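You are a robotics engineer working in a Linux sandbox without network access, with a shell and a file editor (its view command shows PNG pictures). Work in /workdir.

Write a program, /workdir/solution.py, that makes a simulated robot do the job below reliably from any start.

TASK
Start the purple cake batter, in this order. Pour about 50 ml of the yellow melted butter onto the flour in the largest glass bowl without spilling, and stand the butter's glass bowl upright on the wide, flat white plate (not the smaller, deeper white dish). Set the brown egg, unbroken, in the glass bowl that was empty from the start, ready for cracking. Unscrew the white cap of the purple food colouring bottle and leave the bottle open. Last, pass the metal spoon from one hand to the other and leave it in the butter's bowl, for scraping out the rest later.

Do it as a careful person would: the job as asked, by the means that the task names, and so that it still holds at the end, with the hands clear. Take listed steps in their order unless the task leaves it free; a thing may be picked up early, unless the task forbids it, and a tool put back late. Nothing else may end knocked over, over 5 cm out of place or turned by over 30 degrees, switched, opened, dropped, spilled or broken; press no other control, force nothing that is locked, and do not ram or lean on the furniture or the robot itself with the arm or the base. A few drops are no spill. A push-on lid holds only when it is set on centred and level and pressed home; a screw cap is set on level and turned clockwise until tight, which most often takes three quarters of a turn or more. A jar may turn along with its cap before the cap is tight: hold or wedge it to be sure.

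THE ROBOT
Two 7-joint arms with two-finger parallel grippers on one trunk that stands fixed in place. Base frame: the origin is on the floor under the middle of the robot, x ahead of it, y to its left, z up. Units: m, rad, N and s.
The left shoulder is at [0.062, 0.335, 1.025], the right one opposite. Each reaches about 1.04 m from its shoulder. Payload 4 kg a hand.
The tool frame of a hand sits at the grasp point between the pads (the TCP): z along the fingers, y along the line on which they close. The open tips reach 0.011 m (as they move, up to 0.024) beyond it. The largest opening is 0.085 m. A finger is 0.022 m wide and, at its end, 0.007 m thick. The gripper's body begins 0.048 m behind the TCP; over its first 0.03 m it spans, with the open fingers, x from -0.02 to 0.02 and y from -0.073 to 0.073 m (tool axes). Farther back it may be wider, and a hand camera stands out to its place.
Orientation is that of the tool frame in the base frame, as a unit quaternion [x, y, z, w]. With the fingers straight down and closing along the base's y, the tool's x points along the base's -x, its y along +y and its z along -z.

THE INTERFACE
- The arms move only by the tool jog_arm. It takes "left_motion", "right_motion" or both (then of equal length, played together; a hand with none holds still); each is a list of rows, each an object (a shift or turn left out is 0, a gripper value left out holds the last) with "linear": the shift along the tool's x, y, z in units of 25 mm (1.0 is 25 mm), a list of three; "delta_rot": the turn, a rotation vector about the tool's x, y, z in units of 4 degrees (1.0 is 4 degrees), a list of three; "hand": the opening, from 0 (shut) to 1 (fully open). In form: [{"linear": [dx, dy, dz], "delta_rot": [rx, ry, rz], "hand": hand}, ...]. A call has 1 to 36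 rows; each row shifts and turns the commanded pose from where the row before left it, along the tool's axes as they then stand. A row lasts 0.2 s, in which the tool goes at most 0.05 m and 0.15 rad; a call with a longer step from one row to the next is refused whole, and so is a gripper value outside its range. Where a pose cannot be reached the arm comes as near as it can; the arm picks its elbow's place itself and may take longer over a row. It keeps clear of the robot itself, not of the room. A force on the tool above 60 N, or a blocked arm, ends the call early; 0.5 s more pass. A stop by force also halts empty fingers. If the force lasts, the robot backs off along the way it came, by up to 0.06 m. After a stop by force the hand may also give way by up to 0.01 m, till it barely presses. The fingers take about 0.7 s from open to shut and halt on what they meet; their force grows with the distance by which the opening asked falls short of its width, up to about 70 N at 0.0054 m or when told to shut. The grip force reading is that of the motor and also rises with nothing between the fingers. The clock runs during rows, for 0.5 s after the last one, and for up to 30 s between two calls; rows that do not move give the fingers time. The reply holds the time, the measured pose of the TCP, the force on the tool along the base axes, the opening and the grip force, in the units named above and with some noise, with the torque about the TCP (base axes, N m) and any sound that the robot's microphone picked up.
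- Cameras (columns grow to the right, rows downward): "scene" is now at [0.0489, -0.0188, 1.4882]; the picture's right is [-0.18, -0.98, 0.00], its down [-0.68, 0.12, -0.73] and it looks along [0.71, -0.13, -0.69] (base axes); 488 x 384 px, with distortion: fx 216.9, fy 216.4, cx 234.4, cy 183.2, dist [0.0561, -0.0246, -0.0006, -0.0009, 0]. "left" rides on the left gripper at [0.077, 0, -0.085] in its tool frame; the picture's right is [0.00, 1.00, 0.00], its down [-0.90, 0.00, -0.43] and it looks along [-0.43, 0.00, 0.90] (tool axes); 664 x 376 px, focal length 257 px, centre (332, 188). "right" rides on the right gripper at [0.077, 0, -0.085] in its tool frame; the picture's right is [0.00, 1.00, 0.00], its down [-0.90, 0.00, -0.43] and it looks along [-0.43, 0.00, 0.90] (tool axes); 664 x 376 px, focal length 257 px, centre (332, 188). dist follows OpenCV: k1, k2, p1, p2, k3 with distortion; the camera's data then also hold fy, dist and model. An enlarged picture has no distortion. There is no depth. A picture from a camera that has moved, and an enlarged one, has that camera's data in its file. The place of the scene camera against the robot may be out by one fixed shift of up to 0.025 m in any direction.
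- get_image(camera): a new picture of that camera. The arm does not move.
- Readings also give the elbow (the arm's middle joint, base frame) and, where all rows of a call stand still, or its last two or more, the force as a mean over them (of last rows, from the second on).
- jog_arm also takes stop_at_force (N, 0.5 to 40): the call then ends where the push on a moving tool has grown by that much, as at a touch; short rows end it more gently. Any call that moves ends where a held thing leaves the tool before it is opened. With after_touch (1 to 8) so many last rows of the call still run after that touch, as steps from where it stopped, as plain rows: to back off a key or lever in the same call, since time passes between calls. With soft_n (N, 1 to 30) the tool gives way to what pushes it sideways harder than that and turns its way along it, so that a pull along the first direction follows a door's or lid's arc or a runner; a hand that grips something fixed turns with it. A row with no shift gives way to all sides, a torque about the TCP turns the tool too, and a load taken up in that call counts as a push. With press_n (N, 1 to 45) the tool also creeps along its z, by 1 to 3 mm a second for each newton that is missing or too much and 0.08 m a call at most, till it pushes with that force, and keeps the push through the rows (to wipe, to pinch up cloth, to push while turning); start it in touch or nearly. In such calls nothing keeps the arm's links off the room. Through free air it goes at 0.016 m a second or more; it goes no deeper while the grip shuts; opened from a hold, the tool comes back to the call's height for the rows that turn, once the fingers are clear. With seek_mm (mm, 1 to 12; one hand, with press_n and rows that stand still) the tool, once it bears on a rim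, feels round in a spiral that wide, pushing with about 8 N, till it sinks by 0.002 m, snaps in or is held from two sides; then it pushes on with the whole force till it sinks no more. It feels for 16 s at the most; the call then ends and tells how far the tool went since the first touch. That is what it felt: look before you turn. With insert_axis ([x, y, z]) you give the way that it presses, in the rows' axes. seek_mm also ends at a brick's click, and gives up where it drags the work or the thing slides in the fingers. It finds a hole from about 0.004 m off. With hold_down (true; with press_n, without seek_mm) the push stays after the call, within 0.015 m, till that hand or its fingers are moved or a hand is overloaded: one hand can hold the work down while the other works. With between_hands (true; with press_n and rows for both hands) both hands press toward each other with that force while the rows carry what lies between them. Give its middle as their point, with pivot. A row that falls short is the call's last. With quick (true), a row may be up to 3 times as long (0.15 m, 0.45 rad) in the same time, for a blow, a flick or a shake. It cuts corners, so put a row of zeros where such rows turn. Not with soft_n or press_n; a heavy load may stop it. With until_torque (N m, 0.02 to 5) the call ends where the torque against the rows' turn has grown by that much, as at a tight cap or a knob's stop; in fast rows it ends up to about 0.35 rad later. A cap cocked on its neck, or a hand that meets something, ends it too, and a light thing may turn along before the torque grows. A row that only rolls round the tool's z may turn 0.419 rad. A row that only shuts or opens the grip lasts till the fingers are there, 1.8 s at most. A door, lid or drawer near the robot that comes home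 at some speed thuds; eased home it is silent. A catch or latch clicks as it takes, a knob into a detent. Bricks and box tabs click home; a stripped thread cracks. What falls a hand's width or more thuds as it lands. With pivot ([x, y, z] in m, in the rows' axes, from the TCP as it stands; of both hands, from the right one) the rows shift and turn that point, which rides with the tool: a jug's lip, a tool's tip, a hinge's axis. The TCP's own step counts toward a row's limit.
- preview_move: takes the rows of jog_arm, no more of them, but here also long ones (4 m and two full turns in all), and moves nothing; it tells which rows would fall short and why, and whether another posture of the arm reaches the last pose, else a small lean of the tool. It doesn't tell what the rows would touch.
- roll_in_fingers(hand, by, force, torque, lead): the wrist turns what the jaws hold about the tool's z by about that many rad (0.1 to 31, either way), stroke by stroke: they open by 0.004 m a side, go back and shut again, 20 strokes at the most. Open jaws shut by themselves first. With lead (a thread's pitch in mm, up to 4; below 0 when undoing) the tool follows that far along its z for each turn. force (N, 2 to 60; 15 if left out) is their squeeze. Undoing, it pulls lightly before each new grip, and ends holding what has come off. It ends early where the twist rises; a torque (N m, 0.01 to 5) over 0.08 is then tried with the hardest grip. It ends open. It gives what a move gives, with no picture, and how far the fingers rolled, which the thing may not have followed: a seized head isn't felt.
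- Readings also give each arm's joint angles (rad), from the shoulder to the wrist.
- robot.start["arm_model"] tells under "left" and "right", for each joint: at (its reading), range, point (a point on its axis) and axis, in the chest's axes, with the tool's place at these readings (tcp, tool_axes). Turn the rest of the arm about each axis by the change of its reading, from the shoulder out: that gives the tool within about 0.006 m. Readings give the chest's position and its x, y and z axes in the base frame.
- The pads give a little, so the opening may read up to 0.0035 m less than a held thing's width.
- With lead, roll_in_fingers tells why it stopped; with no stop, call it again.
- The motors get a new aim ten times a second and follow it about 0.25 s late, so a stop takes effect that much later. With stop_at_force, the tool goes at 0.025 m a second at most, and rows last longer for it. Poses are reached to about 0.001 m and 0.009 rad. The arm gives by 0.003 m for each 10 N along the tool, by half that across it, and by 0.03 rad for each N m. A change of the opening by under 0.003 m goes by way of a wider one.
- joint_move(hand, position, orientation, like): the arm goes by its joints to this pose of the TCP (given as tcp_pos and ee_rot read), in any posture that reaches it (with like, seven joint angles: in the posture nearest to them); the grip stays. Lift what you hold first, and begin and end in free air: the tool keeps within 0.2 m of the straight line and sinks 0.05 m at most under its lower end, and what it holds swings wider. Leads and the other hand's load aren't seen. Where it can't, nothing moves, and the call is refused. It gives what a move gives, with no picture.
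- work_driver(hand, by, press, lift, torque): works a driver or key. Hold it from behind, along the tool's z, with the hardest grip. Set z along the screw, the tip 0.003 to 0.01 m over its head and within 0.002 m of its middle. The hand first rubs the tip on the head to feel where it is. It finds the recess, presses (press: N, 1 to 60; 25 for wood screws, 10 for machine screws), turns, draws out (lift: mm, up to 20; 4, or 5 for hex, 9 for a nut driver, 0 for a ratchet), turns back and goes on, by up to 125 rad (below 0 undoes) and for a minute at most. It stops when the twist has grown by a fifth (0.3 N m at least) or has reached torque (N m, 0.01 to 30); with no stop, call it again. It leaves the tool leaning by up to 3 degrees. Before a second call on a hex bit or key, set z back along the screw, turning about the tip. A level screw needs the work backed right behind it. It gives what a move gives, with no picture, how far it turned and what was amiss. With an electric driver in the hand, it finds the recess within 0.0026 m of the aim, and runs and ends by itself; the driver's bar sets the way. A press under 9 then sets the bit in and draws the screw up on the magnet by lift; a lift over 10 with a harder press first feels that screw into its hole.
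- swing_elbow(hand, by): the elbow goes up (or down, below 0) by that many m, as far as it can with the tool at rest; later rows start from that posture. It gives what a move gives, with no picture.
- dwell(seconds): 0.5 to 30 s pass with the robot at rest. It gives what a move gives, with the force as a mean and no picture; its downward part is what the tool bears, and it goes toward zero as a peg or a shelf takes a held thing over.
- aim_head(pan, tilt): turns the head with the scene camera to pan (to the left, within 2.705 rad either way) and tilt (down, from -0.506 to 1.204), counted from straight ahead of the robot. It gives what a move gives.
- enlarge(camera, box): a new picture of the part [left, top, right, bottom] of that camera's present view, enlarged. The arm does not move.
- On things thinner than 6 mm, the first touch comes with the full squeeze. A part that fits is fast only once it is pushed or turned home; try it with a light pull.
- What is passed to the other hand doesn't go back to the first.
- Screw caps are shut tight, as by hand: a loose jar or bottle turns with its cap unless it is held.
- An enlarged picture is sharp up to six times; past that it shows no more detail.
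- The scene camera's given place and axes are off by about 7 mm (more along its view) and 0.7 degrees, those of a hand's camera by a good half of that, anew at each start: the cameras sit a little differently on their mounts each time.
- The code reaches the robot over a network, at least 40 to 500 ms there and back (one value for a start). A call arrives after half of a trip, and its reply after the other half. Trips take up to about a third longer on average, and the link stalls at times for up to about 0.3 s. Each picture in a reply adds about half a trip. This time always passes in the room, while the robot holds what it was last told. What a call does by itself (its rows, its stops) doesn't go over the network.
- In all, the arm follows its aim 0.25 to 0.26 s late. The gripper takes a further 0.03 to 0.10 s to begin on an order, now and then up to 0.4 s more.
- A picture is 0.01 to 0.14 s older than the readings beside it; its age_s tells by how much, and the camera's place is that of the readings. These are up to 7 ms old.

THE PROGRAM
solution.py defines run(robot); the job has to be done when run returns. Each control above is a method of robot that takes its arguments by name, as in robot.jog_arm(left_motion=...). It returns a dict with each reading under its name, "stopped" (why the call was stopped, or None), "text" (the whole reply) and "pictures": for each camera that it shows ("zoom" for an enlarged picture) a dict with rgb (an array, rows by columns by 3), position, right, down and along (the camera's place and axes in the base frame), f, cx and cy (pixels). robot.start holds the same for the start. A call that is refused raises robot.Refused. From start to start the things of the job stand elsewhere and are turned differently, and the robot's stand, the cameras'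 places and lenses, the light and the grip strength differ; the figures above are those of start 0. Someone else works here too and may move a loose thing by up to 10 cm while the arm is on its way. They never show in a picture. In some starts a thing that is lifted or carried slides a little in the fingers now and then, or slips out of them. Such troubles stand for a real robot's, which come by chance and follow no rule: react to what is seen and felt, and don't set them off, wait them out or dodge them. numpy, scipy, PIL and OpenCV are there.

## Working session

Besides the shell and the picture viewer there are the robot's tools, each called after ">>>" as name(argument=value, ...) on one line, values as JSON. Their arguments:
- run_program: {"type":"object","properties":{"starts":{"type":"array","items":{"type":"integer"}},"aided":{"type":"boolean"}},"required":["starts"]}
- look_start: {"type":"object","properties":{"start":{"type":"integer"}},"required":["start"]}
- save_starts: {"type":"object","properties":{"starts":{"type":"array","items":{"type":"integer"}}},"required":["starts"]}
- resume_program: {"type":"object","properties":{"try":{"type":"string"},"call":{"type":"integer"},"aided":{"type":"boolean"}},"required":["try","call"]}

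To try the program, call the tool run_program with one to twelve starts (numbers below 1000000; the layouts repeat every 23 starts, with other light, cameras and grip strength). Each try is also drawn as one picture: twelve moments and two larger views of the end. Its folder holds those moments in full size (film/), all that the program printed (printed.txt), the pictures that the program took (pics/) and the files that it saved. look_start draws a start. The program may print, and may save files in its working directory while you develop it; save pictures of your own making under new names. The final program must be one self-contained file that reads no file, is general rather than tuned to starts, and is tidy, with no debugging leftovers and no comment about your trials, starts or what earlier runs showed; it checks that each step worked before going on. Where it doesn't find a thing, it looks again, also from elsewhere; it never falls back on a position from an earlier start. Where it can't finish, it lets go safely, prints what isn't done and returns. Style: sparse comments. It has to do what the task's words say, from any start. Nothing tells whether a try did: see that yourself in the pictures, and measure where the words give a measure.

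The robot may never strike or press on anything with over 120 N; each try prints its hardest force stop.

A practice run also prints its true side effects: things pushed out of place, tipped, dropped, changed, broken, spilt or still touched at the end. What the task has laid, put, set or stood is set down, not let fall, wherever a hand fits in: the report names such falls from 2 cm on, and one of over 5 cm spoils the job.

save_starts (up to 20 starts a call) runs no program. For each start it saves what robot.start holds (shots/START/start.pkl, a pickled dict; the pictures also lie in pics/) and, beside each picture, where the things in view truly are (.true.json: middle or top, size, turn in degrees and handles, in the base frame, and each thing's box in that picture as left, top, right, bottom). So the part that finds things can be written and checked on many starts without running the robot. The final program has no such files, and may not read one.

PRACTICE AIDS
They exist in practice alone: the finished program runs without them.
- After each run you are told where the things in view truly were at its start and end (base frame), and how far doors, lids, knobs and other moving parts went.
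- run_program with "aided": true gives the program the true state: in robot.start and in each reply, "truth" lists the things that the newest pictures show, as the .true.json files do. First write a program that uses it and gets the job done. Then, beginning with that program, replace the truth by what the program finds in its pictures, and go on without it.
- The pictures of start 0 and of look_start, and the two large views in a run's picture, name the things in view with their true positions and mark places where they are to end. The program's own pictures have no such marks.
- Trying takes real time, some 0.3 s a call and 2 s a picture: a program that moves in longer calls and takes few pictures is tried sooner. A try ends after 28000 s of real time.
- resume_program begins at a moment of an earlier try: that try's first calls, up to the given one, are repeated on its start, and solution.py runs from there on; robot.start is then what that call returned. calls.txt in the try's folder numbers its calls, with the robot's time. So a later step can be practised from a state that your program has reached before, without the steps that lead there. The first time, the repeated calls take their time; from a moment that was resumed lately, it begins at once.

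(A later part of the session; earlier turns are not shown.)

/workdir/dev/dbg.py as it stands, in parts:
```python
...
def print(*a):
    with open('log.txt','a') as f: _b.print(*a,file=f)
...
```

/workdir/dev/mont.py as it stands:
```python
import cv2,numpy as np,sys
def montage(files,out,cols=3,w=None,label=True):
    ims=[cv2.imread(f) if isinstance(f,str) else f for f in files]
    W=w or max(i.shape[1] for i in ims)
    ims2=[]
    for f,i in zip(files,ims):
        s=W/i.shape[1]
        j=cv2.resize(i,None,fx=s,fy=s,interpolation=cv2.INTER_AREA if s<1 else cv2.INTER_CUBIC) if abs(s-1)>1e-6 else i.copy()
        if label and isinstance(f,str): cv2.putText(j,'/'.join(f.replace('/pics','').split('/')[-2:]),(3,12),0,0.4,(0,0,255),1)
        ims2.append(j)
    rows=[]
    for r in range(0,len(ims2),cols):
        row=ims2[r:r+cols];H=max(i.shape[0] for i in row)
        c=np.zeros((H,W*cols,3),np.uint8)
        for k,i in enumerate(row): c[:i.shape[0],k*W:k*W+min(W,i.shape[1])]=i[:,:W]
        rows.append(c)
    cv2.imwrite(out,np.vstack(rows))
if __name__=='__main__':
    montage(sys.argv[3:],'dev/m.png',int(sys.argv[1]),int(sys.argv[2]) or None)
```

View /workdir/dev/m.png

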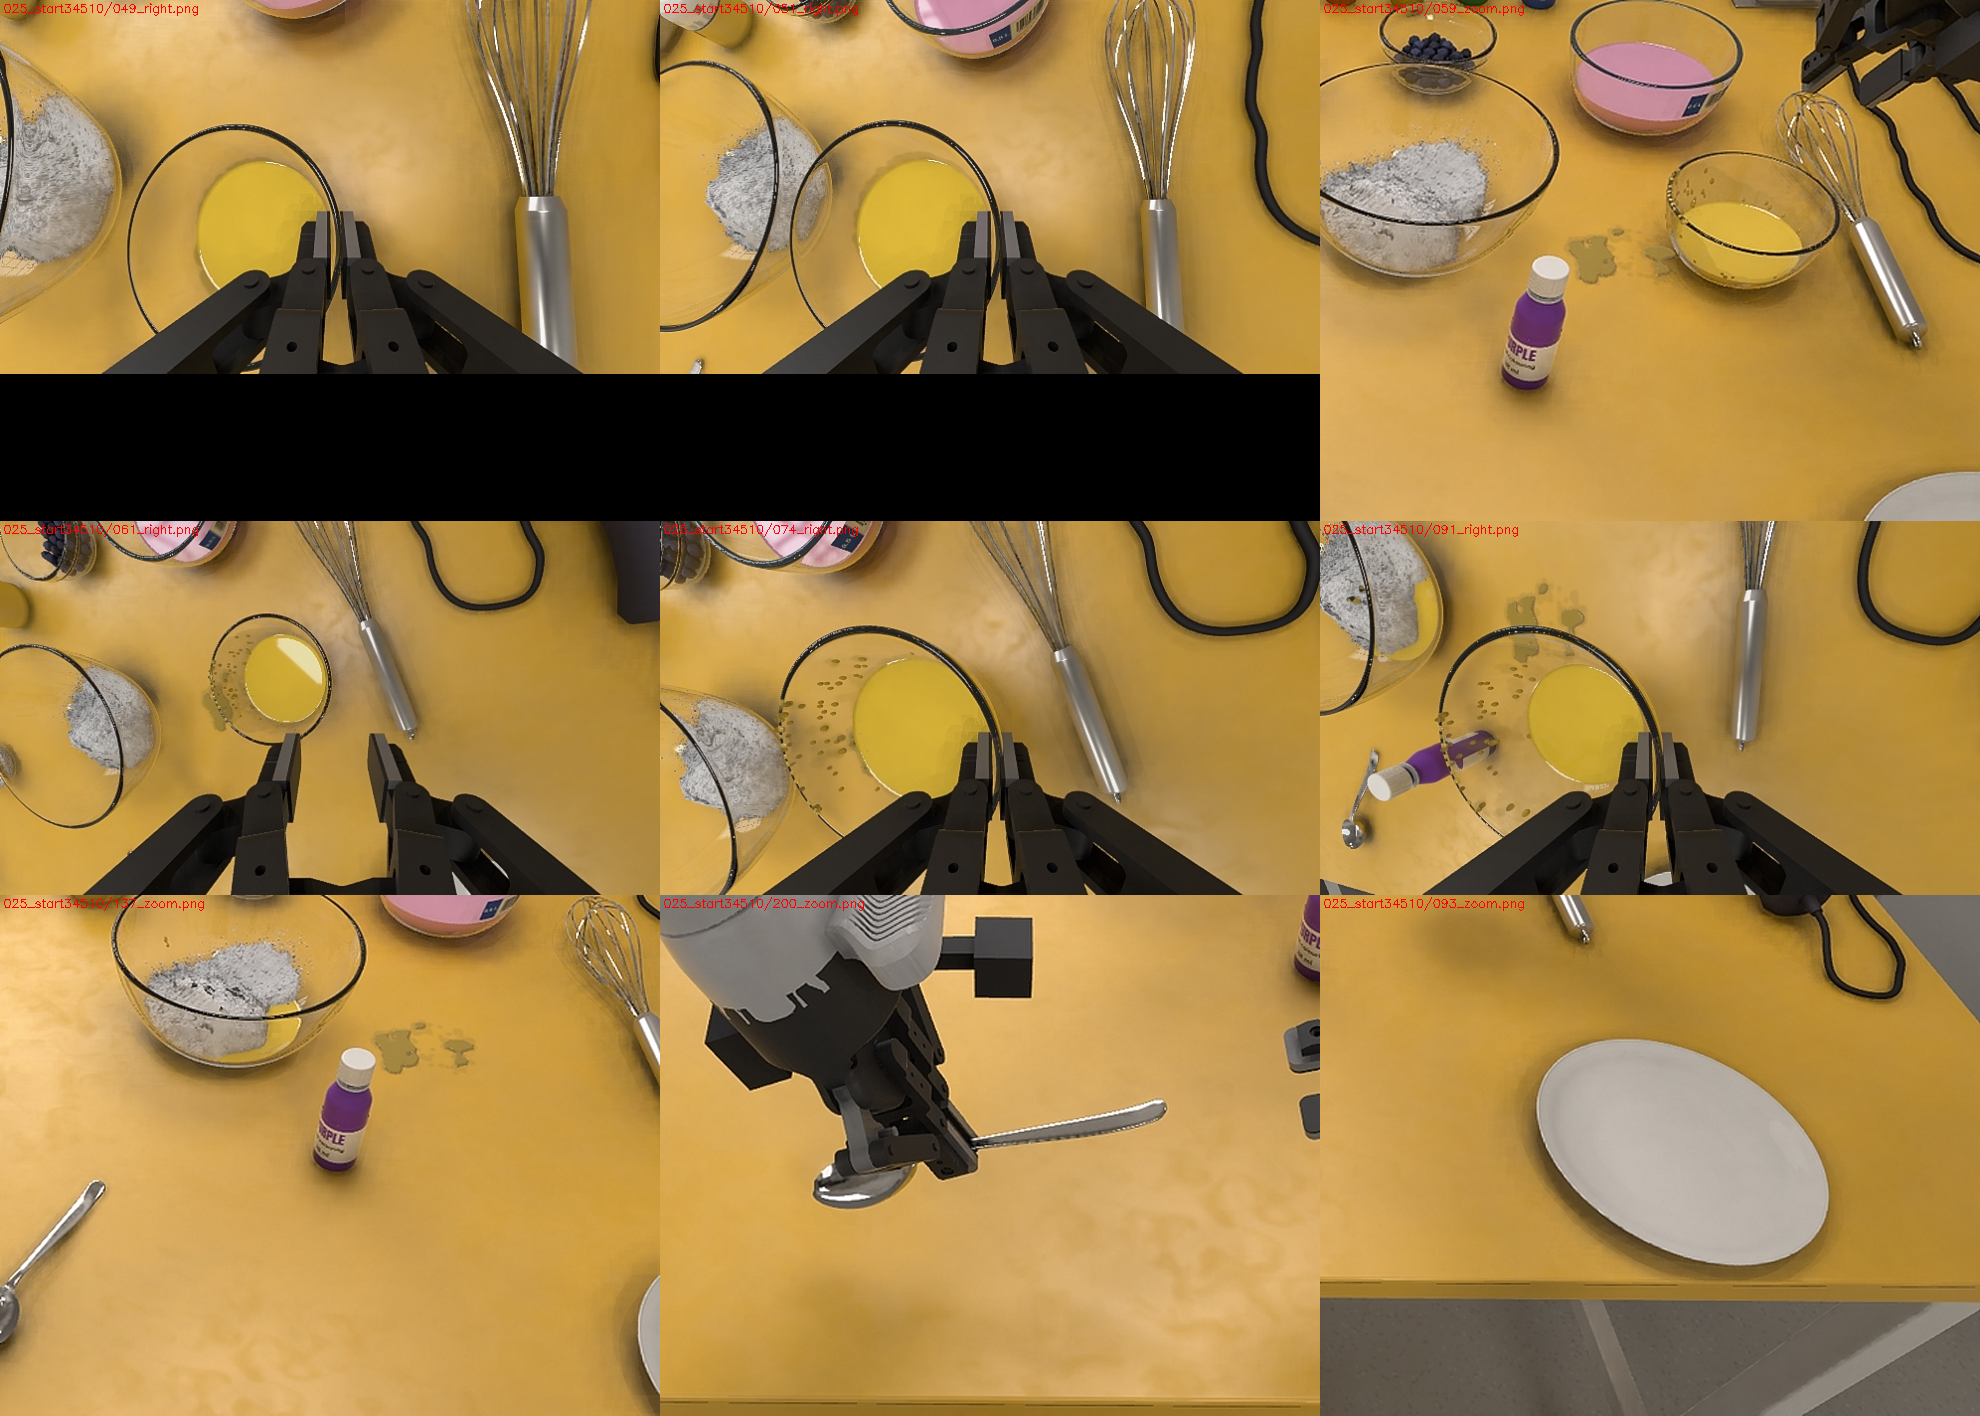

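```bash
cd /workdir; cp solution.py dev/final_v2.py; cat > solution.py <<'EOF'
def run(robot):
    print(robot.start["text"])
    print(robot.start.get("stopped"))
EOF
```

```text
(no output)
```

>>> resume_program(try="025_start34510", call=41)

```text
start 34510: the program ran to its end; ended at 96 s after 0 calls; force stops 0; side effects: something was spilt; picture: runs/026_start34510/film.png
truly, at the start (base frame, m): glass butter bowl middle [0.774, -0.332, 0.878], turned 90.0 degrees; large glass mixing bowl middle [0.809, -0.143, 0.895], turned 91.0 degrees; side plate middle [0.453, -0.474, 0.86], turned 14.0 degrees; egg middle [0.473, 0.269, 0.878], turned -67.0 degrees; spare glass bowl middle [0.681, 0.363, 0.88], turned -29.0 degrees; food colouring bottle middle [0.656, -0.212, 0.898], turned -144.0 degrees; spoon middle [0.546, 0.013, 0.859], turned 150.0 degrees; bottle cap middle [0.656, -0.212, 0.941], turned -144.0 degrees
truly, at the end (base frame, m): glass butter bowl middle [0.78, -0.388, 0.878], turned 62.0 degrees; large glass mixing bowl middle [0.809, -0.143, 0.895], turned 91.0 degrees; side plate middle [0.453, -0.474, 0.86], turned 14.0 degrees; egg middle [0.473, 0.269, 0.878], turned -67.0 degrees; spare glass bowl middle [0.681, 0.363, 0.88], turned -29.0 degrees; food colouring bottle middle [0.656, -0.212, 0.898], turned -144.0 degrees; spoon middle [0.546, 0.013, 0.859], turned 150.0 degrees; whisk middle [0.82, -0.487, 0.877], turned 1.0 degrees; bottle cap middle [0.656, -0.212, 0.941], turned -144.0 degrees; glass yoghurt bowl middle [0.985, -0.36, 0.882], turned -55.0 degrees; fast button middle [0.781, -0.696, 0.9], slid to -0.0 (shut 0.0, open 0.003); hand blender middle [0.836, -0.695, 0.878], turned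 2.0 degrees; hand blender cord middle [0.914, -0.673, 0.854]; glass berry bowl middle [1.035, -0.185, 0.872], turned -90.0 degrees; kitchen scale tare button middle [0.669, 0.605, 0.869], slid to -0.0 (shut 0.0, open 0.002); hand blender plug middle [1.142, -0.56, 0.92], turned -90.0 degrees
truly, parts that move: kitchen scale tare button slides from 0 (shut) to 2 (open) mm: -0 at the start, -0 to -0 on the way, -0 at the end; fast button slides from 0 (shut) to 3 (open) mm: -0 at the start, -0 to -0 on the way, -0 at the end
time_s: 95.8
left_tcp_pos: [0.398, 0.6814, 1.1488]
left_ee_rot: [0.982, 0.149, 0.112, -0.017]
left_contact_force: [0.3, -0.8, -0.8]
left_torque: [0.01, 0.0, -0.02]
left_opening: 0.0854
left_grip_force: 0.0
left_joint angles: [-0.792, 0.274, 0.138, 1.232, -0.169, 1.456, 0.627]
left_elbow: [0.137, 0.4126, 1.4293]
right_tcp_pos: [0.773, -0.3902, 0.9814]
right_ee_rot: [0.965, -0.038, 0.236, -0.111]
right_contact_force: [0.4, -0.5, -0.1]
right_torque: [0.01, 0.01, -0.01]
right_opening: 0.0001
right_grip_force: 54.7
right_joint angles: [-0.337, 0.749, -0.264, 1.122, -0.136, 0.841, 0.171]
right_elbow: [0.3269, -0.4315, 1.3334]
right joints allow a turn about the tool's z of: [3.665, -3.491]
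chest position: [0.0001, -0.0002, 1.0247]
chest axes: [[1.0, 0.0, 0.0], [0.0, 1.0, 0.0001], [0.0, -0.0001, 1.0]]
head pan, tilt: [0.0, 0.848]
None
```

>>> resume_program(try="025_start34510", call=39)

```text
start 34510: the program ran to its end; ended at 94 s after 0 calls; force stops 0; side effects: butter bowl is still touched; picture: runs/027_start34510/film.png
truly, at the start (base frame, m): glass butter bowl middle [0.774, -0.332, 0.878], turned 90.0 degrees; large glass mixing bowl middle [0.809, -0.143, 0.895], turned 91.0 degrees; side plate middle [0.453, -0.474, 0.86], turned 14.0 degrees; egg middle [0.473, 0.269, 0.878], turned -67.0 degrees; spare glass bowl middle [0.681, 0.363, 0.88], turned -29.0 degrees; food colouring bottle middle [0.656, -0.212, 0.898], turned -144.0 degrees; spoon middle [0.546, 0.013, 0.859], turned 150.0 degrees; bottle cap middle [0.656, -0.212, 0.941], turned -144.0 degrees
truly, at the end (base frame, m): glass butter bowl middle [0.781, -0.334, 0.926], turned 83.0 degrees; large glass mixing bowl middle [0.809, -0.143, 0.895], turned 91.0 degrees; side plate middle [0.453, -0.474, 0.86], turned 14.0 degrees; egg middle [0.473, 0.269, 0.878], turned -67.0 degrees; spare glass bowl middle [0.681, 0.363, 0.88], turned -29.0 degrees; food colouring bottle middle [0.656, -0.212, 0.898], turned -144.0 degrees; spoon middle [0.546, 0.013, 0.859], turned 150.0 degrees; whisk middle [0.82, -0.487, 0.877], turned 1.0 degrees; bottle cap middle [0.656, -0.212, 0.941], turned -144.0 degrees; glass yoghurt bowl middle [0.985, -0.36, 0.882], turned -55.0 degrees; fast button middle [0.781, -0.696, 0.9], slid to -0.0 (shut 0.0, open 0.003); hand blender middle [0.836, -0.695, 0.878], turned 2.0 degrees; hand blender cord middle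 [0.914, -0.673, 0.854]; glass berry bowl middle [1.035, -0.185, 0.872], turned -90.0 degrees; kitchen scale tare button middle [0.669, 0.605, 0.869], slid to -0.0 (shut 0.0, open 0.002); hand blender plug middle [1.142, -0.56, 0.92], turned -90.0 degrees
truly, parts that move: kitchen scale tare button slides from 0 (shut) to 2 (open) mm: -0 at the start, -0 to -0 on the way, -0 at the end; fast button slides from 0 (shut) to 3 (open) mm: -0 at the start, -0 to -0 on the way, -0 at the end
time_s: 93.6
left_tcp_pos: [0.3981, 0.6815, 1.1488]
left_ee_rot: [0.983, 0.148, 0.111, -0.016]
left_contact_force: [0.4, -0.7, -0.9]
left_torque: [0.0, 0.01, -0.02]
left_opening: 0.0854
left_grip_force: 0.0
left_joint angles: [-0.792, 0.274, 0.138, 1.232, -0.169, 1.456, 0.627]
left_elbow: [0.137, 0.4126, 1.4293]
right_tcp_pos: [0.7733, -0.3922, 0.9582]
right_ee_rot: [0.957, -0.032, 0.263, -0.115]
right_contact_force: [0.2, -0.4, -2.7]
right_torque: [-0.15, 0.02, -0.02]
right_opening: 0.0053
right_grip_force: 69.9
right_joint angles: [-0.382, 0.752, -0.307, 1.237, -0.161, 0.686, 0.239]
right_elbow: [0.3229, -0.4435, 1.3324]
right joints allow a turn about the tool's z of: [3.84, -3.491]
chest position: [0.0002, -0.0001, 1.0247]
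chest axes: [[1.0, 0.0, -0.0001], [0.0, 1.0, 0.0], [0.0001, 0.0, 1.0]]
head pan, tilt: [0.0, 0.848]
None
```

```bash
cd /workdir; cat > solution.py <<'EOF'
def run(robot):
    print(robot.start["time_s"])
EOF
```

```text
(no output)
```

>>> resume_program(try="025_start34510", call=46)

```text
start 34510: the program ran to its end; ended at 103 s after 0 calls; force stops 0; side effects: something was spilt; picture: runs/028_start34510/film.png
truly, at the start (base frame, m): glass butter bowl middle [0.774, -0.332, 0.878], turned 90.0 degrees; large glass mixing bowl middle [0.809, -0.143, 0.895], turned 91.0 degrees; side plate middle [0.453, -0.474, 0.86], turned 14.0 degrees; egg middle [0.473, 0.269, 0.878], turned -67.0 degrees; spare glass bowl middle [0.681, 0.363, 0.88], turned -29.0 degrees; food colouring bottle middle [0.656, -0.212, 0.898], turned -144.0 degrees; spoon middle [0.546, 0.013, 0.859], turned 150.0 degrees; bottle cap middle [0.656, -0.212, 0.941], turned -144.0 degrees
truly, at the end (base frame, m): glass butter bowl middle [0.78, -0.388, 0.878], turned 62.0 degrees; large glass mixing bowl middle [0.809, -0.143, 0.895], turned 91.0 degrees; side plate middle [0.453, -0.474, 0.86], turned 14.0 degrees; egg middle [0.473, 0.269, 0.878], turned -67.0 degrees; spare glass bowl middle [0.681, 0.363, 0.88], turned -29.0 degrees; food colouring bottle middle [0.656, -0.212, 0.898], turned -144.0 degrees; spoon middle [0.546, 0.013, 0.859], turned 150.0 degrees; whisk middle [0.82, -0.487, 0.877], turned 1.0 degrees; bottle cap middle [0.656, -0.212, 0.941], turned -144.0 degrees; glass yoghurt bowl middle [0.985, -0.36, 0.882], turned -55.0 degrees; fast button middle [0.781, -0.696, 0.9], slid to -0.0 (shut 0.0, open 0.003); hand blender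 middle [0.836, -0.695, 0.878], turned 2.0 degrees; hand blender cord middle [0.914, -0.673, 0.854]; glass berry bowl middle [1.035, -0.185, 0.872], turned -90.0 degrees; hand blender plug middle [1.142, -0.56, 0.92], turned -90.0 degrees; bottle cap middle [1.165, -0.301, 0.941], turned -89.0 degrees
truly, parts that move: fast button slides from 0 (shut) to 3 (open) mm: -0 at the start, -0 to -0 on the way, -0 at the end
102.7
```

>>> resume_program(try="025_start34510", call=74)

```text
start 34510: the program ran to its end; ended at 148 s after 0 calls; force stops 0; side effects: butter bowl is still touched; picture: runs/029_start34510/film.png
truly, at the start (base frame, m): glass butter bowl middle [0.774, -0.332, 0.878], turned 90.0 degrees; large glass mixing bowl middle [0.809, -0.143, 0.895], turned 91.0 degrees; side plate middle [0.453, -0.474, 0.86], turned 14.0 degrees; egg middle [0.473, 0.269, 0.878], turned -67.0 degrees; spare glass bowl middle [0.681, 0.363, 0.88], turned -29.0 degrees; food colouring bottle middle [0.656, -0.212, 0.898], turned -144.0 degrees; spoon middle [0.546, 0.013, 0.859], turned 150.0 degrees; bottle cap middle [0.656, -0.212, 0.941], turned -144.0 degrees
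truly, at the end (base frame, m): glass butter bowl middle [0.71, -0.382, 0.923], turned 80.0 degrees; large glass mixing bowl middle [0.809, -0.143, 0.895], turned 91.0 degrees; side plate middle [0.453, -0.474, 0.86], turned 14.0 degrees; egg middle [0.473, 0.269, 0.878], turned -67.0 degrees; spare glass bowl middle [0.681, 0.363, 0.88], turned -29.0 degrees; food colouring bottle middle [0.656, -0.212, 0.898], turned -144.0 degrees; spoon middle [0.546, 0.013, 0.859], turned 150.0 degrees; whisk middle [0.82, -0.487, 0.877], turned 1.0 degrees; bottle cap middle [0.656, -0.212, 0.941], turned -144.0 degrees; fast button middle [0.781, -0.696, 0.9], slid to -0.0 (shut 0.0, open 0.003); hand blender middle [0.836, -0.695, 0.878], turned 2.0 degrees; glass yoghurt bowl middle [0.985, -0.36, 0.882], turned -55.0 degrees; hand blender cord middle [0.914, -0.673, 0.854]; blender whisk middle [1.069, -0.687, 0.878], turned 92.0 degrees; glass berry bowl middle [1.035, -0.185, 0.872], turned -90.0 degrees; hand blender plug middle [1.142, -0.56, 0.92], turned -90.0 degrees
truly, parts that move: fast button slides from 0 (shut) to 3 (open) mm: -0 at the start, -0 to -0 on the way, -0 at the end; kitchen timer dial turns from 0 (shut) to 355 (open) degrees: 0 at the start, 0 to 0 on the way, 0 at the end
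147.5
```

```bash
cd /workdir; cp dev/final_v2.py solution.py; grep -H "slipped" runs/*/printed.txt | cut -c1-160; echo; ls -d runs/*/ | wc -l; grep -l "All done" runs/*/printed.txt | wc -l
```

```text
runs/017_start14/printed.txt:Trying to pass the spoon: the spoon slipped out
runs/025_start34510/printed.txt:Trying to pour the butter: the butter slipped out

133
20
```

>>> run_program(starts=[34512,34513,34514,34515,34516,34517,34518,34519,34520,34521,34522,57510], aided=false)

```text
start 34512: the program ran to its end; ended at 321 s after 175 calls; force stops 0; side effects: none; picture: runs/030_start34512/film.png
truly, at the start (base frame, m): glass butter bowl middle [0.747, -0.361, 0.878], turned 51.0 degrees; large glass mixing bowl middle [0.779, -0.102, 0.895], turned -66.0 degrees; side plate middle [0.504, -0.388, 0.86], turned -116.0 degrees; egg middle [0.472, 0.241, 0.878], turned 71.0 degrees; spare glass bowl middle [0.653, 0.185, 0.88], turned -137.0 degrees; food colouring bottle middle [0.541, -0.041, 0.898], turned -48.0 degrees; spoon middle [0.437, 0.123, 0.859], turned 141.0 degrees; bottle cap middle [0.541, -0.041, 0.941], turned -48.0 degrees
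truly, at the end (base frame, m): glass butter bowl middle [0.506, -0.392, 0.885], turned 46.0 degrees; large glass mixing bowl middle [0.779, -0.102, 0.895], turned -66.0 degrees; side plate middle [0.504, -0.388, 0.86], turned -116.0 degrees; egg middle [0.684, 0.185, 0.878], turned 90.0 degrees; spare glass bowl middle [0.654, 0.185, 0.88], turned -137.0 degrees; food colouring bottle middle [0.54, -0.042, 0.898], turned -47.0 degrees; spoon middle [0.477, -0.434, 0.908], turned 63.0 degrees
truly, parts that move: kitchen scale tare button slides from 0 (shut) to 2 (open) mm: -0 at the start, -0 to -0 on the way, -0 at the end; fast button slides from 0 (shut) to 3 (open) mm: -0 at the start, -0 to -0 on the way, -0 at the end; slow button slides from 0 (shut) to 3 (open) mm: -0 at the start, -0 to -0 on the way, -0 at the end; kitchen timer dial turns from 0 (shut) to 355 (open) degrees: 0 at the start, 0 to 0 on the way, 0 at the end
Poured about 48 ml of butter.
All done.

start 34513: the program ran to its end; ended at 374 s after 206 calls; force stops 0; side effects: none; picture: runs/030_start34513/film.png
truly, at the start (base frame, m): glass butter bowl middle [0.793, -0.258, 0.878], turned -97.0 degrees; large glass mixing bowl middle [0.826, -0.041, 0.895], turned -7.0 degrees; side plate middle [0.52, -0.369, 0.86], turned -171.0 degrees; egg middle [0.43, 0.336, 0.878], turned 32.0 degrees; spare glass bowl middle [0.67, 0.386, 0.88], turned 76.0 degrees; food colouring bottle middle [0.601, 0.035, 0.898], turned 58.0 degrees; spoon middle [0.44, 0.001, 0.859], turned 159.0 degrees; bottle cap middle [0.601, 0.035, 0.941], turned 58.0 degrees
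truly, at the end (base frame, m): glass butter bowl middle [0.522, -0.372, 0.885], turned -97.0 degrees; large glass mixing bowl middle [0.826, -0.041, 0.895], turned -7.0 degrees; side plate middle [0.52, -0.369, 0.86], turned -171.0 degrees; egg middle [0.655, 0.358, 0.878], turned 12.0 degrees; spare glass bowl middle [0.67, 0.385, 0.88], turned 76.0 degrees; food colouring bottle middle [0.6, 0.034, 0.898], turned 57.0 degrees; spoon middle [0.496, -0.417, 0.908], turned 65.0 degrees
truly, parts that move: kitchen scale tare button slides from 0 (shut) to 2 (open) mm: -0 at the start, -0 to -0 on the way, -0 at the end; kitchen timer dial turns from 0 (shut) to 355 (open) degrees: 0 at the start, 0 to 0 on the way, 0 at the end; fast button slides from 0 (shut) to 3 (open) mm: -0 at the start, -0 to -0 on the way, -0 at the end; slow button slides from 0 (shut) to 3 (open) mm: -0 at the start, -0 to -0 on the way, -0 at the end
Poured about 56 ml of butter.
Trying to pass the spoon: the left hand did not arrive: stopped in row 5 (left hand): the held thing left the tool; the commanded pose is now the measured one
Trying to pass the spoon: the left hand did not arrive: stopped in row 8 (left hand): the held thing left the tool; the commanded pose is now the measured one
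All done.

start 34514: the program ran to its end; ended at 324 s after 169 calls; force stops 0; side effects: none; picture: runs/030_start34514/film.png
truly, at the start (base frame, m): glass butter bowl middle [0.751, -0.334, 0.878], turned 14.0 degrees; large glass mixing bowl middle [0.842, -0.073, 0.895], turned 177.0 degrees; side plate middle [0.461, -0.438, 0.86], turned -111.0 degrees; egg middle [0.426, -0.024, 0.878], turned 72.0 degrees; spare glass bowl middle [0.625, 0.301, 0.88], turned 6.0 degrees; food colouring bottle middle [0.653, -0.151, 0.898], turned -20.0 degrees; spoon middle [0.545, 0.055, 0.859], turned 119.0 degrees; bottle cap middle [0.653, -0.151, 0.941], turned -20.0 degrees
truly, at the end (base frame, m): glass butter bowl middle [0.46, -0.442, 0.885], turned -20.0 degrees; large glass mixing bowl middle [0.842, -0.073, 0.895], turned 177.0 degrees; side plate middle [0.461, -0.438, 0.86], turned -111.0 degrees; egg middle [0.643, 0.275, 0.878], turned 55.0 degrees; spare glass bowl middle [0.625, 0.3, 0.88], turned 6.0 degrees; food colouring bottle middle [0.654, -0.151, 0.898], turned -20.0 degrees; spoon middle [0.425, -0.478, 0.907], turned 48.0 degrees
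truly, parts that move: kitchen scale tare button slides from 0 (shut) to 2 (open) mm: -0 at the start, -0 to -0 on the way, -0 at the end; fast button slides from 0 (shut) to 3 (open) mm: -0 at the start, -0 to -0 on the way, -0 at the end; slow button slides from 0 (shut) to 3 (open) mm: -0 at the start, -0 to -0 on the way, -0 at the end; kitchen timer dial turns from 0 (shut) to 355 (open) degrees: 0 at the start, 0 to 0 on the way, 0 at the end
Poured about 48 ml of butter.
All done.

start 34515: the program ran to its end; ended at 393 s after 180 calls; force stops 0; side effects: none; picture: runs/030_start34515/film.png
truly, at the start (base frame, m): glass butter bowl middle [0.799, -0.203, 0.878], turned -76.0 degrees; large glass mixing bowl middle [0.85, 0.001, 0.895], turned -90.0 degrees; side plate middle [0.525, -0.419, 0.86], turned -34.0 degrees; egg middle [0.632, -0.006, 0.878], turned -79.0 degrees; spare glass bowl middle [0.695, 0.186, 0.88], turned 0.0 degrees; food colouring bottle middle [0.576, 0.114, 0.898], turned -113.0 degrees; spoon middle [0.541, -0.055, 0.859], turned -96.0 degrees; bottle cap middle [0.576, 0.114, 0.941], turned -113.0 degrees
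truly, at the end (base frame, m): glass butter bowl middle [0.526, -0.422, 0.885], turned -114.0 degrees; large glass mixing bowl middle [0.85, 0.001, 0.895], turned -90.0 degrees; side plate middle [0.525, -0.419, 0.86], turned -34.0 degrees; egg middle [0.697, 0.156, 0.877], turned -89.0 degrees; spare glass bowl middle [0.695, 0.185, 0.88], turned 0.0 degrees; food colouring bottle middle [0.575, 0.115, 0.898], turned -113.0 degrees; spoon middle [0.502, -0.465, 0.907], turned 62.0 degrees
truly, parts that move: kitchen scale tare button slides from 0 (shut) to 2 (open) mm: -0 at the start, -0 to -0 on the way, -0 at the end; kitchen timer dial turns from 0 (shut) to 355 (open) degrees: 0 at the start, 0 to 0 on the way, 0 at the end
Poured about 45 ml of butter.
All done.

start 34516: the program ran to its end; ended at 299 s after 173 calls; force stops 0; side effects: none; picture: runs/030_start34516/film.png
truly, at the start (base frame, m): glass butter bowl middle [0.787, -0.237, 0.878], turned -16.0 degrees; large glass mixing bowl middle [0.822, 0.028, 0.895], turned 84.0 degrees; side plate middle [0.52, -0.291, 0.86], turned 130.0 degrees; egg middle [0.368, 0.087, 0.878], turned 174.0 degrees; spare glass bowl middle [0.682, 0.385, 0.88], turned -38.0 degrees; food colouring bottle middle [0.593, -0.081, 0.898], turned -108.0 degrees; spoon middle [0.452, 0.242, 0.859], turned 13.0 degrees; bottle cap middle [0.593, -0.081, 0.941], turned -108.0 degrees
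truly, at the end (base frame, m): glass butter bowl middle [0.521, -0.295, 0.885], turned -33.0 degrees; large glass mixing bowl middle [0.822, 0.028, 0.895], turned 84.0 degrees; side plate middle [0.52, -0.291, 0.86], turned 130.0 degrees; egg middle [0.708, 0.402, 0.877], turned 149.0 degrees; spare glass bowl middle [0.682, 0.385, 0.88], turned -38.0 degrees; food colouring bottle middle [0.592, -0.082, 0.898], turned -108.0 degrees; spoon middle [0.498, -0.339, 0.907], turned 63.0 degrees
truly, parts that move: kitchen scale tare button slides from 0 (shut) to 2 (open) mm: -0 at the start, -0 to -0 on the way, -0 at the end; kitchen timer dial turns from 0 (shut) to 355 (open) degrees: 0 at the start, 0 to 0 on the way, 0 at the end; fast button slides from 0 (shut) to 3 (open) mm: -0 at the start, -0 to -0 on the way, -0 at the end; slow button slides from 0 (shut) to 3 (open) mm: -0 at the start, -0 to -0 on the way, -0 at the end
Poured about 49 ml of butter.
All done.

start 34517: the program ran to its end; ended at 310 s after 178 calls; force stops 0; side effects: none; picture: runs/030_start34517/film.png
truly, at the start (base frame, m): glass butter bowl middle [0.801, -0.311, 0.878], turned -107.0 degrees; large glass mixing bowl middle [0.87, 0.006, 0.895], turned -158.0 degrees; side plate middle [0.528, -0.201, 0.86], turned 75.0 degrees; egg middle [0.451, 0.343, 0.878], turned -156.0 degrees; spare glass bowl middle [0.715, 0.43, 0.88], turned -71.0 degrees; food colouring bottle middle [0.694, -0.046, 0.898], turned 84.0 degrees; spoon middle [0.457, 0.073, 0.859], turned 124.0 degrees; bottle cap middle [0.694, -0.046, 0.941], turned 84.0 degrees
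truly, at the end (base frame, m): glass butter bowl middle [0.528, -0.203, 0.885], turned -99.0 degrees; large glass mixing bowl middle [0.87, 0.006, 0.895], turned -158.0 degrees; side plate middle [0.528, -0.201, 0.86], turned 75.0 degrees; egg middle [0.731, 0.457, 0.878], turned 175.0 degrees; spare glass bowl middle [0.715, 0.43, 0.88], turned -71.0 degrees; food colouring bottle middle [0.694, -0.049, 0.898], turned 84.0 degrees; spoon middle [0.502, -0.246, 0.907], turned 63.0 degrees
truly, parts that move: kitchen scale tare button slides from 0 (shut) to 2 (open) mm: -0 at the start, -0 to -0 on the way, -0 at the end; fast button slides from 0 (shut) to 3 (open) mm: -0 at the start, -0 to -0 on the way, -0 at the end; slow button slides from 0 (shut) to 3 (open) mm: -0 at the start, -0 to -0 on the way, -0 at the end; kitchen timer dial turns from 0 (shut) to 355 (open) degrees: 0 at the start, 0 to 0 on the way, 0 at the end
Poured about 49 ml of butter.
All done.

start 34518: the program ran to its end; ended at 360 s after 209 calls; force stops 0; side effects: none; picture: runs/030_start34518/film.png
truly, at the start (base frame, m): glass butter bowl middle [0.698, -0.314, 0.878], turned 86.0 degrees; large glass mixing bowl middle [0.813, -0.074, 0.895], turned 141.0 degrees; side plate middle [0.437, -0.411, 0.86], turned -169.0 degrees; egg middle [0.588, 0.32, 0.878], turned -139.0 degrees; spare glass bowl middle [0.757, 0.362, 0.88], turned 100.0 degrees; food colouring bottle middle [0.458, -0.23, 0.898], turned 130.0 degrees; spoon middle [0.56, 0.066, 0.859], turned 99.0 degrees; bottle cap middle [0.458, -0.23, 0.941], turned 130.0 degrees
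truly, at the end (base frame, m): glass butter bowl middle [0.441, -0.41, 0.885], turned 112.0 degrees; large glass mixing bowl middle [0.813, -0.074, 0.895], turned 141.0 degrees; side plate middle [0.437, -0.411, 0.86], turned -169.0 degrees; egg middle [0.728, 0.35, 0.877], turned -65.0 degrees; spare glass bowl middle [0.757, 0.362, 0.88], turned 101.0 degrees; food colouring bottle middle [0.456, -0.229, 0.898], turned 128.0 degrees; spoon middle [0.419, -0.454, 0.907], turned 62.0 degrees
truly, parts that move: kitchen scale tare button slides from 0 (shut) to 2 (open) mm: -0 at the start, -0 to -0 on the way, -0 at the end; fast button slides from 0 (shut) to 3 (open) mm: -0 at the start, -0 to -0 on the way, -0 at the end; slow button slides from 0 (shut) to 3 (open) mm: -0 at the start, -0 to -0 on the way, -0 at the end; kitchen timer dial turns from 0 (shut) to 355 (open) degrees: 0 at the start, 0 to 0 on the way, 0 at the end
Poured about 48 ml of butter.
Trying to pass the spoon: the left hand missed the spoon
Trying to pass the spoon: the left hand did not arrive: stopped in row 5 (left hand): the held thing left the tool; the commanded pose is now the measured one
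All done.

start 34519: the program ran to its end; ended at 392 s after 177 calls; force stops 0; side effects: none; picture: runs/030_start34519/film.png
truly, at the start (base frame, m): glass butter bowl middle [0.845, -0.31, 0.878], turned -173.0 degrees; large glass mixing bowl middle [0.67, -0.013, 0.895], turned 87.0 degrees; side plate middle [0.497, -0.334, 0.86], turned -12.0 degrees; egg middle [0.456, 0.417, 0.878], turned 79.0 degrees; spare glass bowl middle [0.652, 0.366, 0.88], turned 76.0 degrees; food colouring bottle middle [0.713, -0.341, 0.898], turned 59.0 degrees; spoon middle [0.464, 0.072, 0.859], turned -128.0 degrees; bottle cap middle [0.713, -0.341, 0.941], turned 59.0 degrees
truly, at the end (base frame, m): glass butter bowl middle [0.5, -0.335, 0.885], turned -140.0 degrees; large glass mixing bowl middle [0.67, -0.013, 0.895], turned 87.0 degrees; side plate middle [0.497, -0.334, 0.86], turned -12.0 degrees; egg middle [0.668, 0.392, 0.878], turned 106.0 degrees; spare glass bowl middle [0.652, 0.366, 0.88], turned 76.0 degrees; food colouring bottle middle [0.714, -0.342, 0.898], turned 58.0 degrees; spoon middle [0.473, -0.377, 0.907], turned 61.0 degrees; bottle cap middle [0.65, -0.52, 0.858], turned -2.0 degrees
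truly, parts that move: kitchen scale tare button slides from 0 (shut) to 2 (open) mm: -0 at the start, -0 to -0 on the way, -0 at the end; fast button slides from 0 (shut) to 3 (open) mm: -0 at the start, -0 to -0 on the way, -0 at the end; slow button slides from 0 (shut) to 3 (open) mm: -0 at the start, -0 to -0 on the way, -0 at the end; kitchen timer dial turns from 0 (shut) to 355 (open) degrees: 0 at the start, 0 to 0 on the way, 0 at the end
Poured about 50 ml of butter.
All done.

start 34520: the program ran to its end; ended at 339 s after 175 calls; force stops 0; side effects: none; picture: runs/030_start34520/film.png
truly, at the start (base frame, m): glass butter bowl middle [0.781, -0.302, 0.878], turned -75.0 degrees; large glass mixing bowl middle [0.723, -0.031, 0.895], turned 12.0 degrees; side plate middle [0.542, -0.301, 0.86], turned 179.0 degrees; egg middle [0.458, 0.317, 0.878], turned 17.0 degrees; spare glass bowl middle [0.672, 0.359, 0.88], turned 1.0 degrees; food colouring bottle middle [0.539, 0.053, 0.898], turned -166.0 degrees; spoon middle [0.401, -0.073, 0.859], turned -55.0 degrees; bottle cap middle [0.539, 0.053, 0.941], turned -166.0 degrees
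truly, at the end (base frame, m): glass butter bowl middle [0.543, -0.303, 0.885], turned -66.0 degrees; large glass mixing bowl middle [0.723, -0.031, 0.895], turned 12.0 degrees; side plate middle [0.542, -0.301, 0.86], turned 179.0 degrees; egg middle [0.703, 0.359, 0.878], turned 52.0 degrees; spare glass bowl middle [0.673, 0.359, 0.88], turned 1.0 degrees; food colouring bottle middle [0.537, 0.053, 0.898], turned -168.0 degrees; spoon middle [0.518, -0.346, 0.907], turned 62.0 degrees
truly, parts that move: kitchen scale tare button slides from 0 (shut) to 2 (open) mm: -0 at the start, -0 to -0 on the way, -0 at the end; fast button slides from 0 (shut) to 3 (open) mm: -0 at the start, -0 to -0 on the way, -0 at the end; slow button slides from 0 (shut) to 3 (open) mm: -0 at the start, -0 to -0 on the way, -0 at the end; kitchen timer dial turns from 0 (shut) to 355 (open) degrees: 0 at the start, 0 to 0 on the way, 0 at the end
Poured about 53 ml of butter.
All done.

start 34521: the program ran to its end; ended at 358 s after 178 calls; force stops 0; side effects: none; picture: runs/030_start34521/film.png
truly, at the start (base frame, m): glass butter bowl middle [0.703, -0.231, 0.878], turned 127.0 degrees; large glass mixing bowl middle [0.75, 0.001, 0.895], turned -90.0 degrees; side plate middle [0.442, -0.434, 0.86], turned -12.0 degrees; egg middle [0.381, 0.366, 0.878], turned 115.0 degrees; spare glass bowl middle [0.642, 0.326, 0.88], turned -92.0 degrees; food colouring bottle middle [0.448, -0.1, 0.898], turned 158.0 degrees; spoon middle [0.331, 0.069, 0.859], turned -97.0 degrees; bottle cap middle [0.448, -0.1, 0.941], turned 158.0 degrees
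truly, at the end (base frame, m): glass butter bowl middle [0.444, -0.436, 0.885], turned 165.0 degrees; large glass mixing bowl middle [0.75, 0.001, 0.895], turned -90.0 degrees; side plate middle [0.442, -0.434, 0.86], turned -12.0 degrees; egg middle [0.664, 0.305, 0.877], turned 73.0 degrees; spare glass bowl middle [0.642, 0.326, 0.88], turned -92.0 degrees; food colouring bottle middle [0.449, -0.099, 0.898], turned 157.0 degrees; spoon middle [0.408, -0.47, 0.907], turned 48.0 degrees; kitchen scale middle [0.705, 0.66, 0.859], turned -90.0 degrees
truly, parts that move: kitchen scale tare button slides from 0 (shut) to 2 (open) mm: -0 at the start, -0 to -0 on the way, -0 at the end; fast button slides from 0 (shut) to 3 (open) mm: -0 at the start, -0 to -0 on the way, -0 at the end; slow button slides from 0 (shut) to 3 (open) mm: -0 at the start, -0 to -0 on the way, -0 at the end; kitchen timer dial turns from 0 (shut) to 355 (open) degrees: 0 at the start, 0 to 0 on the way, 0 at the end
Poured about 52 ml of butter.
All done.

start 34522: the program ran to its end; ended at 338 s after 185 calls; force stops 0; side effects: none; picture: runs/030_start34522/film.png
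truly, at the start (base frame, m): glass butter bowl middle [0.742, -0.392, 0.878], turned 121.0 degrees; large glass mixing bowl middle [0.738, -0.071, 0.895], turned -6.0 degrees; side plate middle [0.48, -0.462, 0.86], turned 90.0 degrees; egg middle [0.384, 0.227, 0.878], turned -132.0 degrees; spare glass bowl middle [0.664, 0.179, 0.88], turned 76.0 degrees; food colouring bottle middle [0.433, -0.08, 0.898], turned -84.0 degrees; spoon middle [0.52, 0.069, 0.859], turned -100.0 degrees; bottle cap middle [0.433, -0.08, 0.941], turned -84.0 degrees
truly, at the end (base frame, m): glass butter bowl middle [0.484, -0.457, 0.885], turned 137.0 degrees; large glass mixing bowl middle [0.738, -0.071, 0.895], turned -6.0 degrees; side plate middle [0.48, -0.462, 0.86], turned 90.0 degrees; egg middle [0.67, 0.21, 0.878], turned -160.0 degrees; spare glass bowl middle [0.664, 0.179, 0.88], turned 76.0 degrees; food colouring bottle middle [0.433, -0.079, 0.898], turned -85.0 degrees; spoon middle [0.449, -0.492, 0.907], turned 48.0 degrees
truly, parts that move: kitchen scale tare button slides from 0 (shut) to 2 (open) mm: -0 at the start, -0 to -0 on the way, -0 at the end; fast button slides from 0 (shut) to 3 (open) mm: -0 at the start, -0 to -0 on the way, -0 at the end; slow button slides from 0 (shut) to 3 (open) mm: -0 at the start, -0 to -0 on the way, -0 at the end; kitchen timer dial turns from 0 (shut) to 355 (open) degrees: 0 at the start, 0 to 0 on the way, 0 at the end
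Trying to pour the butter: the right hand did not arrive: stopped in row 4 (right hand): the held thing left the tool; the commanded pose is now the measured one
Poured about 54 ml of butter.
All done.

start 57510: the program ran to its end; ended at 373 s after 171 calls; force stops 0; side effects: none; picture: runs/030_start57510/film.png
truly, at the start (base frame, m): glass butter bowl middle [0.774, -0.332, 0.878], turned 90.0 degrees; large glass mixing bowl middle [0.809, -0.143, 0.895], turned 91.0 degrees; side plate middle [0.453, -0.474, 0.86], turned 14.0 degrees; egg middle [0.473, 0.269, 0.878], turned -67.0 degrees; spare glass bowl middle [0.681, 0.363, 0.88], turned -29.0 degrees; food colouring bottle middle [0.656, -0.212, 0.898], turned -144.0 degrees; spoon middle [0.546, 0.013, 0.859], turned 150.0 degrees
truly, at the end (base frame, m): glass butter bowl middle [0.455, -0.474, 0.885], turned 95.0 degrees; large glass mixing bowl middle [0.809, -0.143, 0.895], turned 91.0 degrees; side plate middle [0.453, -0.474, 0.86], turned 14.0 degrees; egg middle [0.65, 0.356, 0.878], turned -91.0 degrees; spare glass bowl middle [0.681, 0.363, 0.88], turned -29.0 degrees; food colouring bottle middle [0.659, -0.212, 0.898], turned -145.0 degrees; spoon middle [0.418, -0.509, 0.908], turned 49.0 degrees
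truly, parts that move: kitchen scale tare button slides from 0 (shut) to 2 (open) mm: -0 at the start, -0 to -0 on the way, -0 at the end; fast button slides from 0 (shut) to 3 (open) mm: -0 at the start, -0 to -0 on the way, -0 at the end; slow button slides from 0 (shut) to 3 (open) mm: -0 at the start, -0 to -0 on the way, -0 at the end; kitchen timer dial turns from 0 (shut) to 355 (open) degrees: 0 at the start, 0 to 0 on the way, 0 at the end
Poured about 48 ml of butter.
All done.
```

```bash
cd /workdir; python3 dev/mont.py 4 500 runs/030_*/film/11_*; for s in 34513 34518 34522; do ls runs/030_start$s/pics | grep png | sed 's/.png//' | tr '\n' ' '; echo; echo; done
```

```text
000_left 000_right 000_scene 007_scene 008_zoom 009_zoom 010_zoom 013_left 015_left 018_left 022_right 024_right 027_right 030_zoom 031_zoom 032_zoom 035_zoom 039_right 041_right 045_right 047_right 049_right 052_right 053_zoom 054_zoom 057_right 058_zoom 065_right 068_right 070_right 071_zoom 072_zoom 075_right 076_right 081_zoom 084_right 087_zoom 089_zoom 091_left 093_left 097_left 100_zoom 104_left 107_zoom 112_left 113_left 116_zoom 118_zoom 121_right 125_right 128_right 161_zoom 162_zoom 164_zoom 168_left 170_left 173_left 181_zoom 183_left 185_left 188_left 198_zoom 200_left 202_left 205_left 212_zoom 215_zoom 217_zoom 221_zoom 227_zoom 228_zoom 231_zoom 232_right 236_zoom 240_zoom 

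000_left 000_right 000_scene 008_scene 009_zoom 010_zoom 011_zoom 015_left 017_left 021_left 027_right 029_right 033_right 035_zoom 036_zoom 037_zoom 041_zoom 043_right 046_right 049_right 052_right 054_right 056_right 057_zoom 058_zoom 062_right 063_zoom 070_right 073_right 075_right 077_right 078_zoom 079_zoom 082_right 083_right 087_zoom 091_right 094_zoom 097_zoom 099_left 103_left 106_left 109_zoom 112_left 117_zoom 121_left 122_left 125_zoom 127_zoom 129_left 132_left 135_left 169_zoom 170_zoom 172_zoom 175_left 177_left 180_left 181_zoom 187_zoom 188_left 191_left 193_left 196_left 204_zoom 206_left 208_left 211_left 218_zoom 220_zoom 222_zoom 225_zoom 232_zoom 233_zoom 235_zoom 236_right 240_zoom 245_zoom 

000_left 000_right 000_scene 007_scene 008_zoom 009_zoom 010_zoom 013_left 015_left 018_left 022_right 024_right 027_right 029_zoom 030_zoom 031_zoom 034_zoom 036_right 039_right 042_right 045_right 047_right 054_zoom 057_right 059_right 063_right 065_right 067_right 070_right 071_zoom 072_zoom 075_right 076_zoom 082_right 085_right 087_right 088_zoom 089_zoom 091_right 092_right 097_zoom 101_right 103_zoom 105_zoom 108_left 110_left 113_left 117_zoom 119_left 123_zoom 127_left 128_left 131_zoom 133_zoom 135_left 137_left 141_left 173_zoom 174_zoom 176_zoom 178_left 180_left 184_left 190_zoom 193_zoom 195_zoom 198_zoom 204_zoom 205_zoom 207_zoom 208_right 212_zoom 217_zoom 
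```

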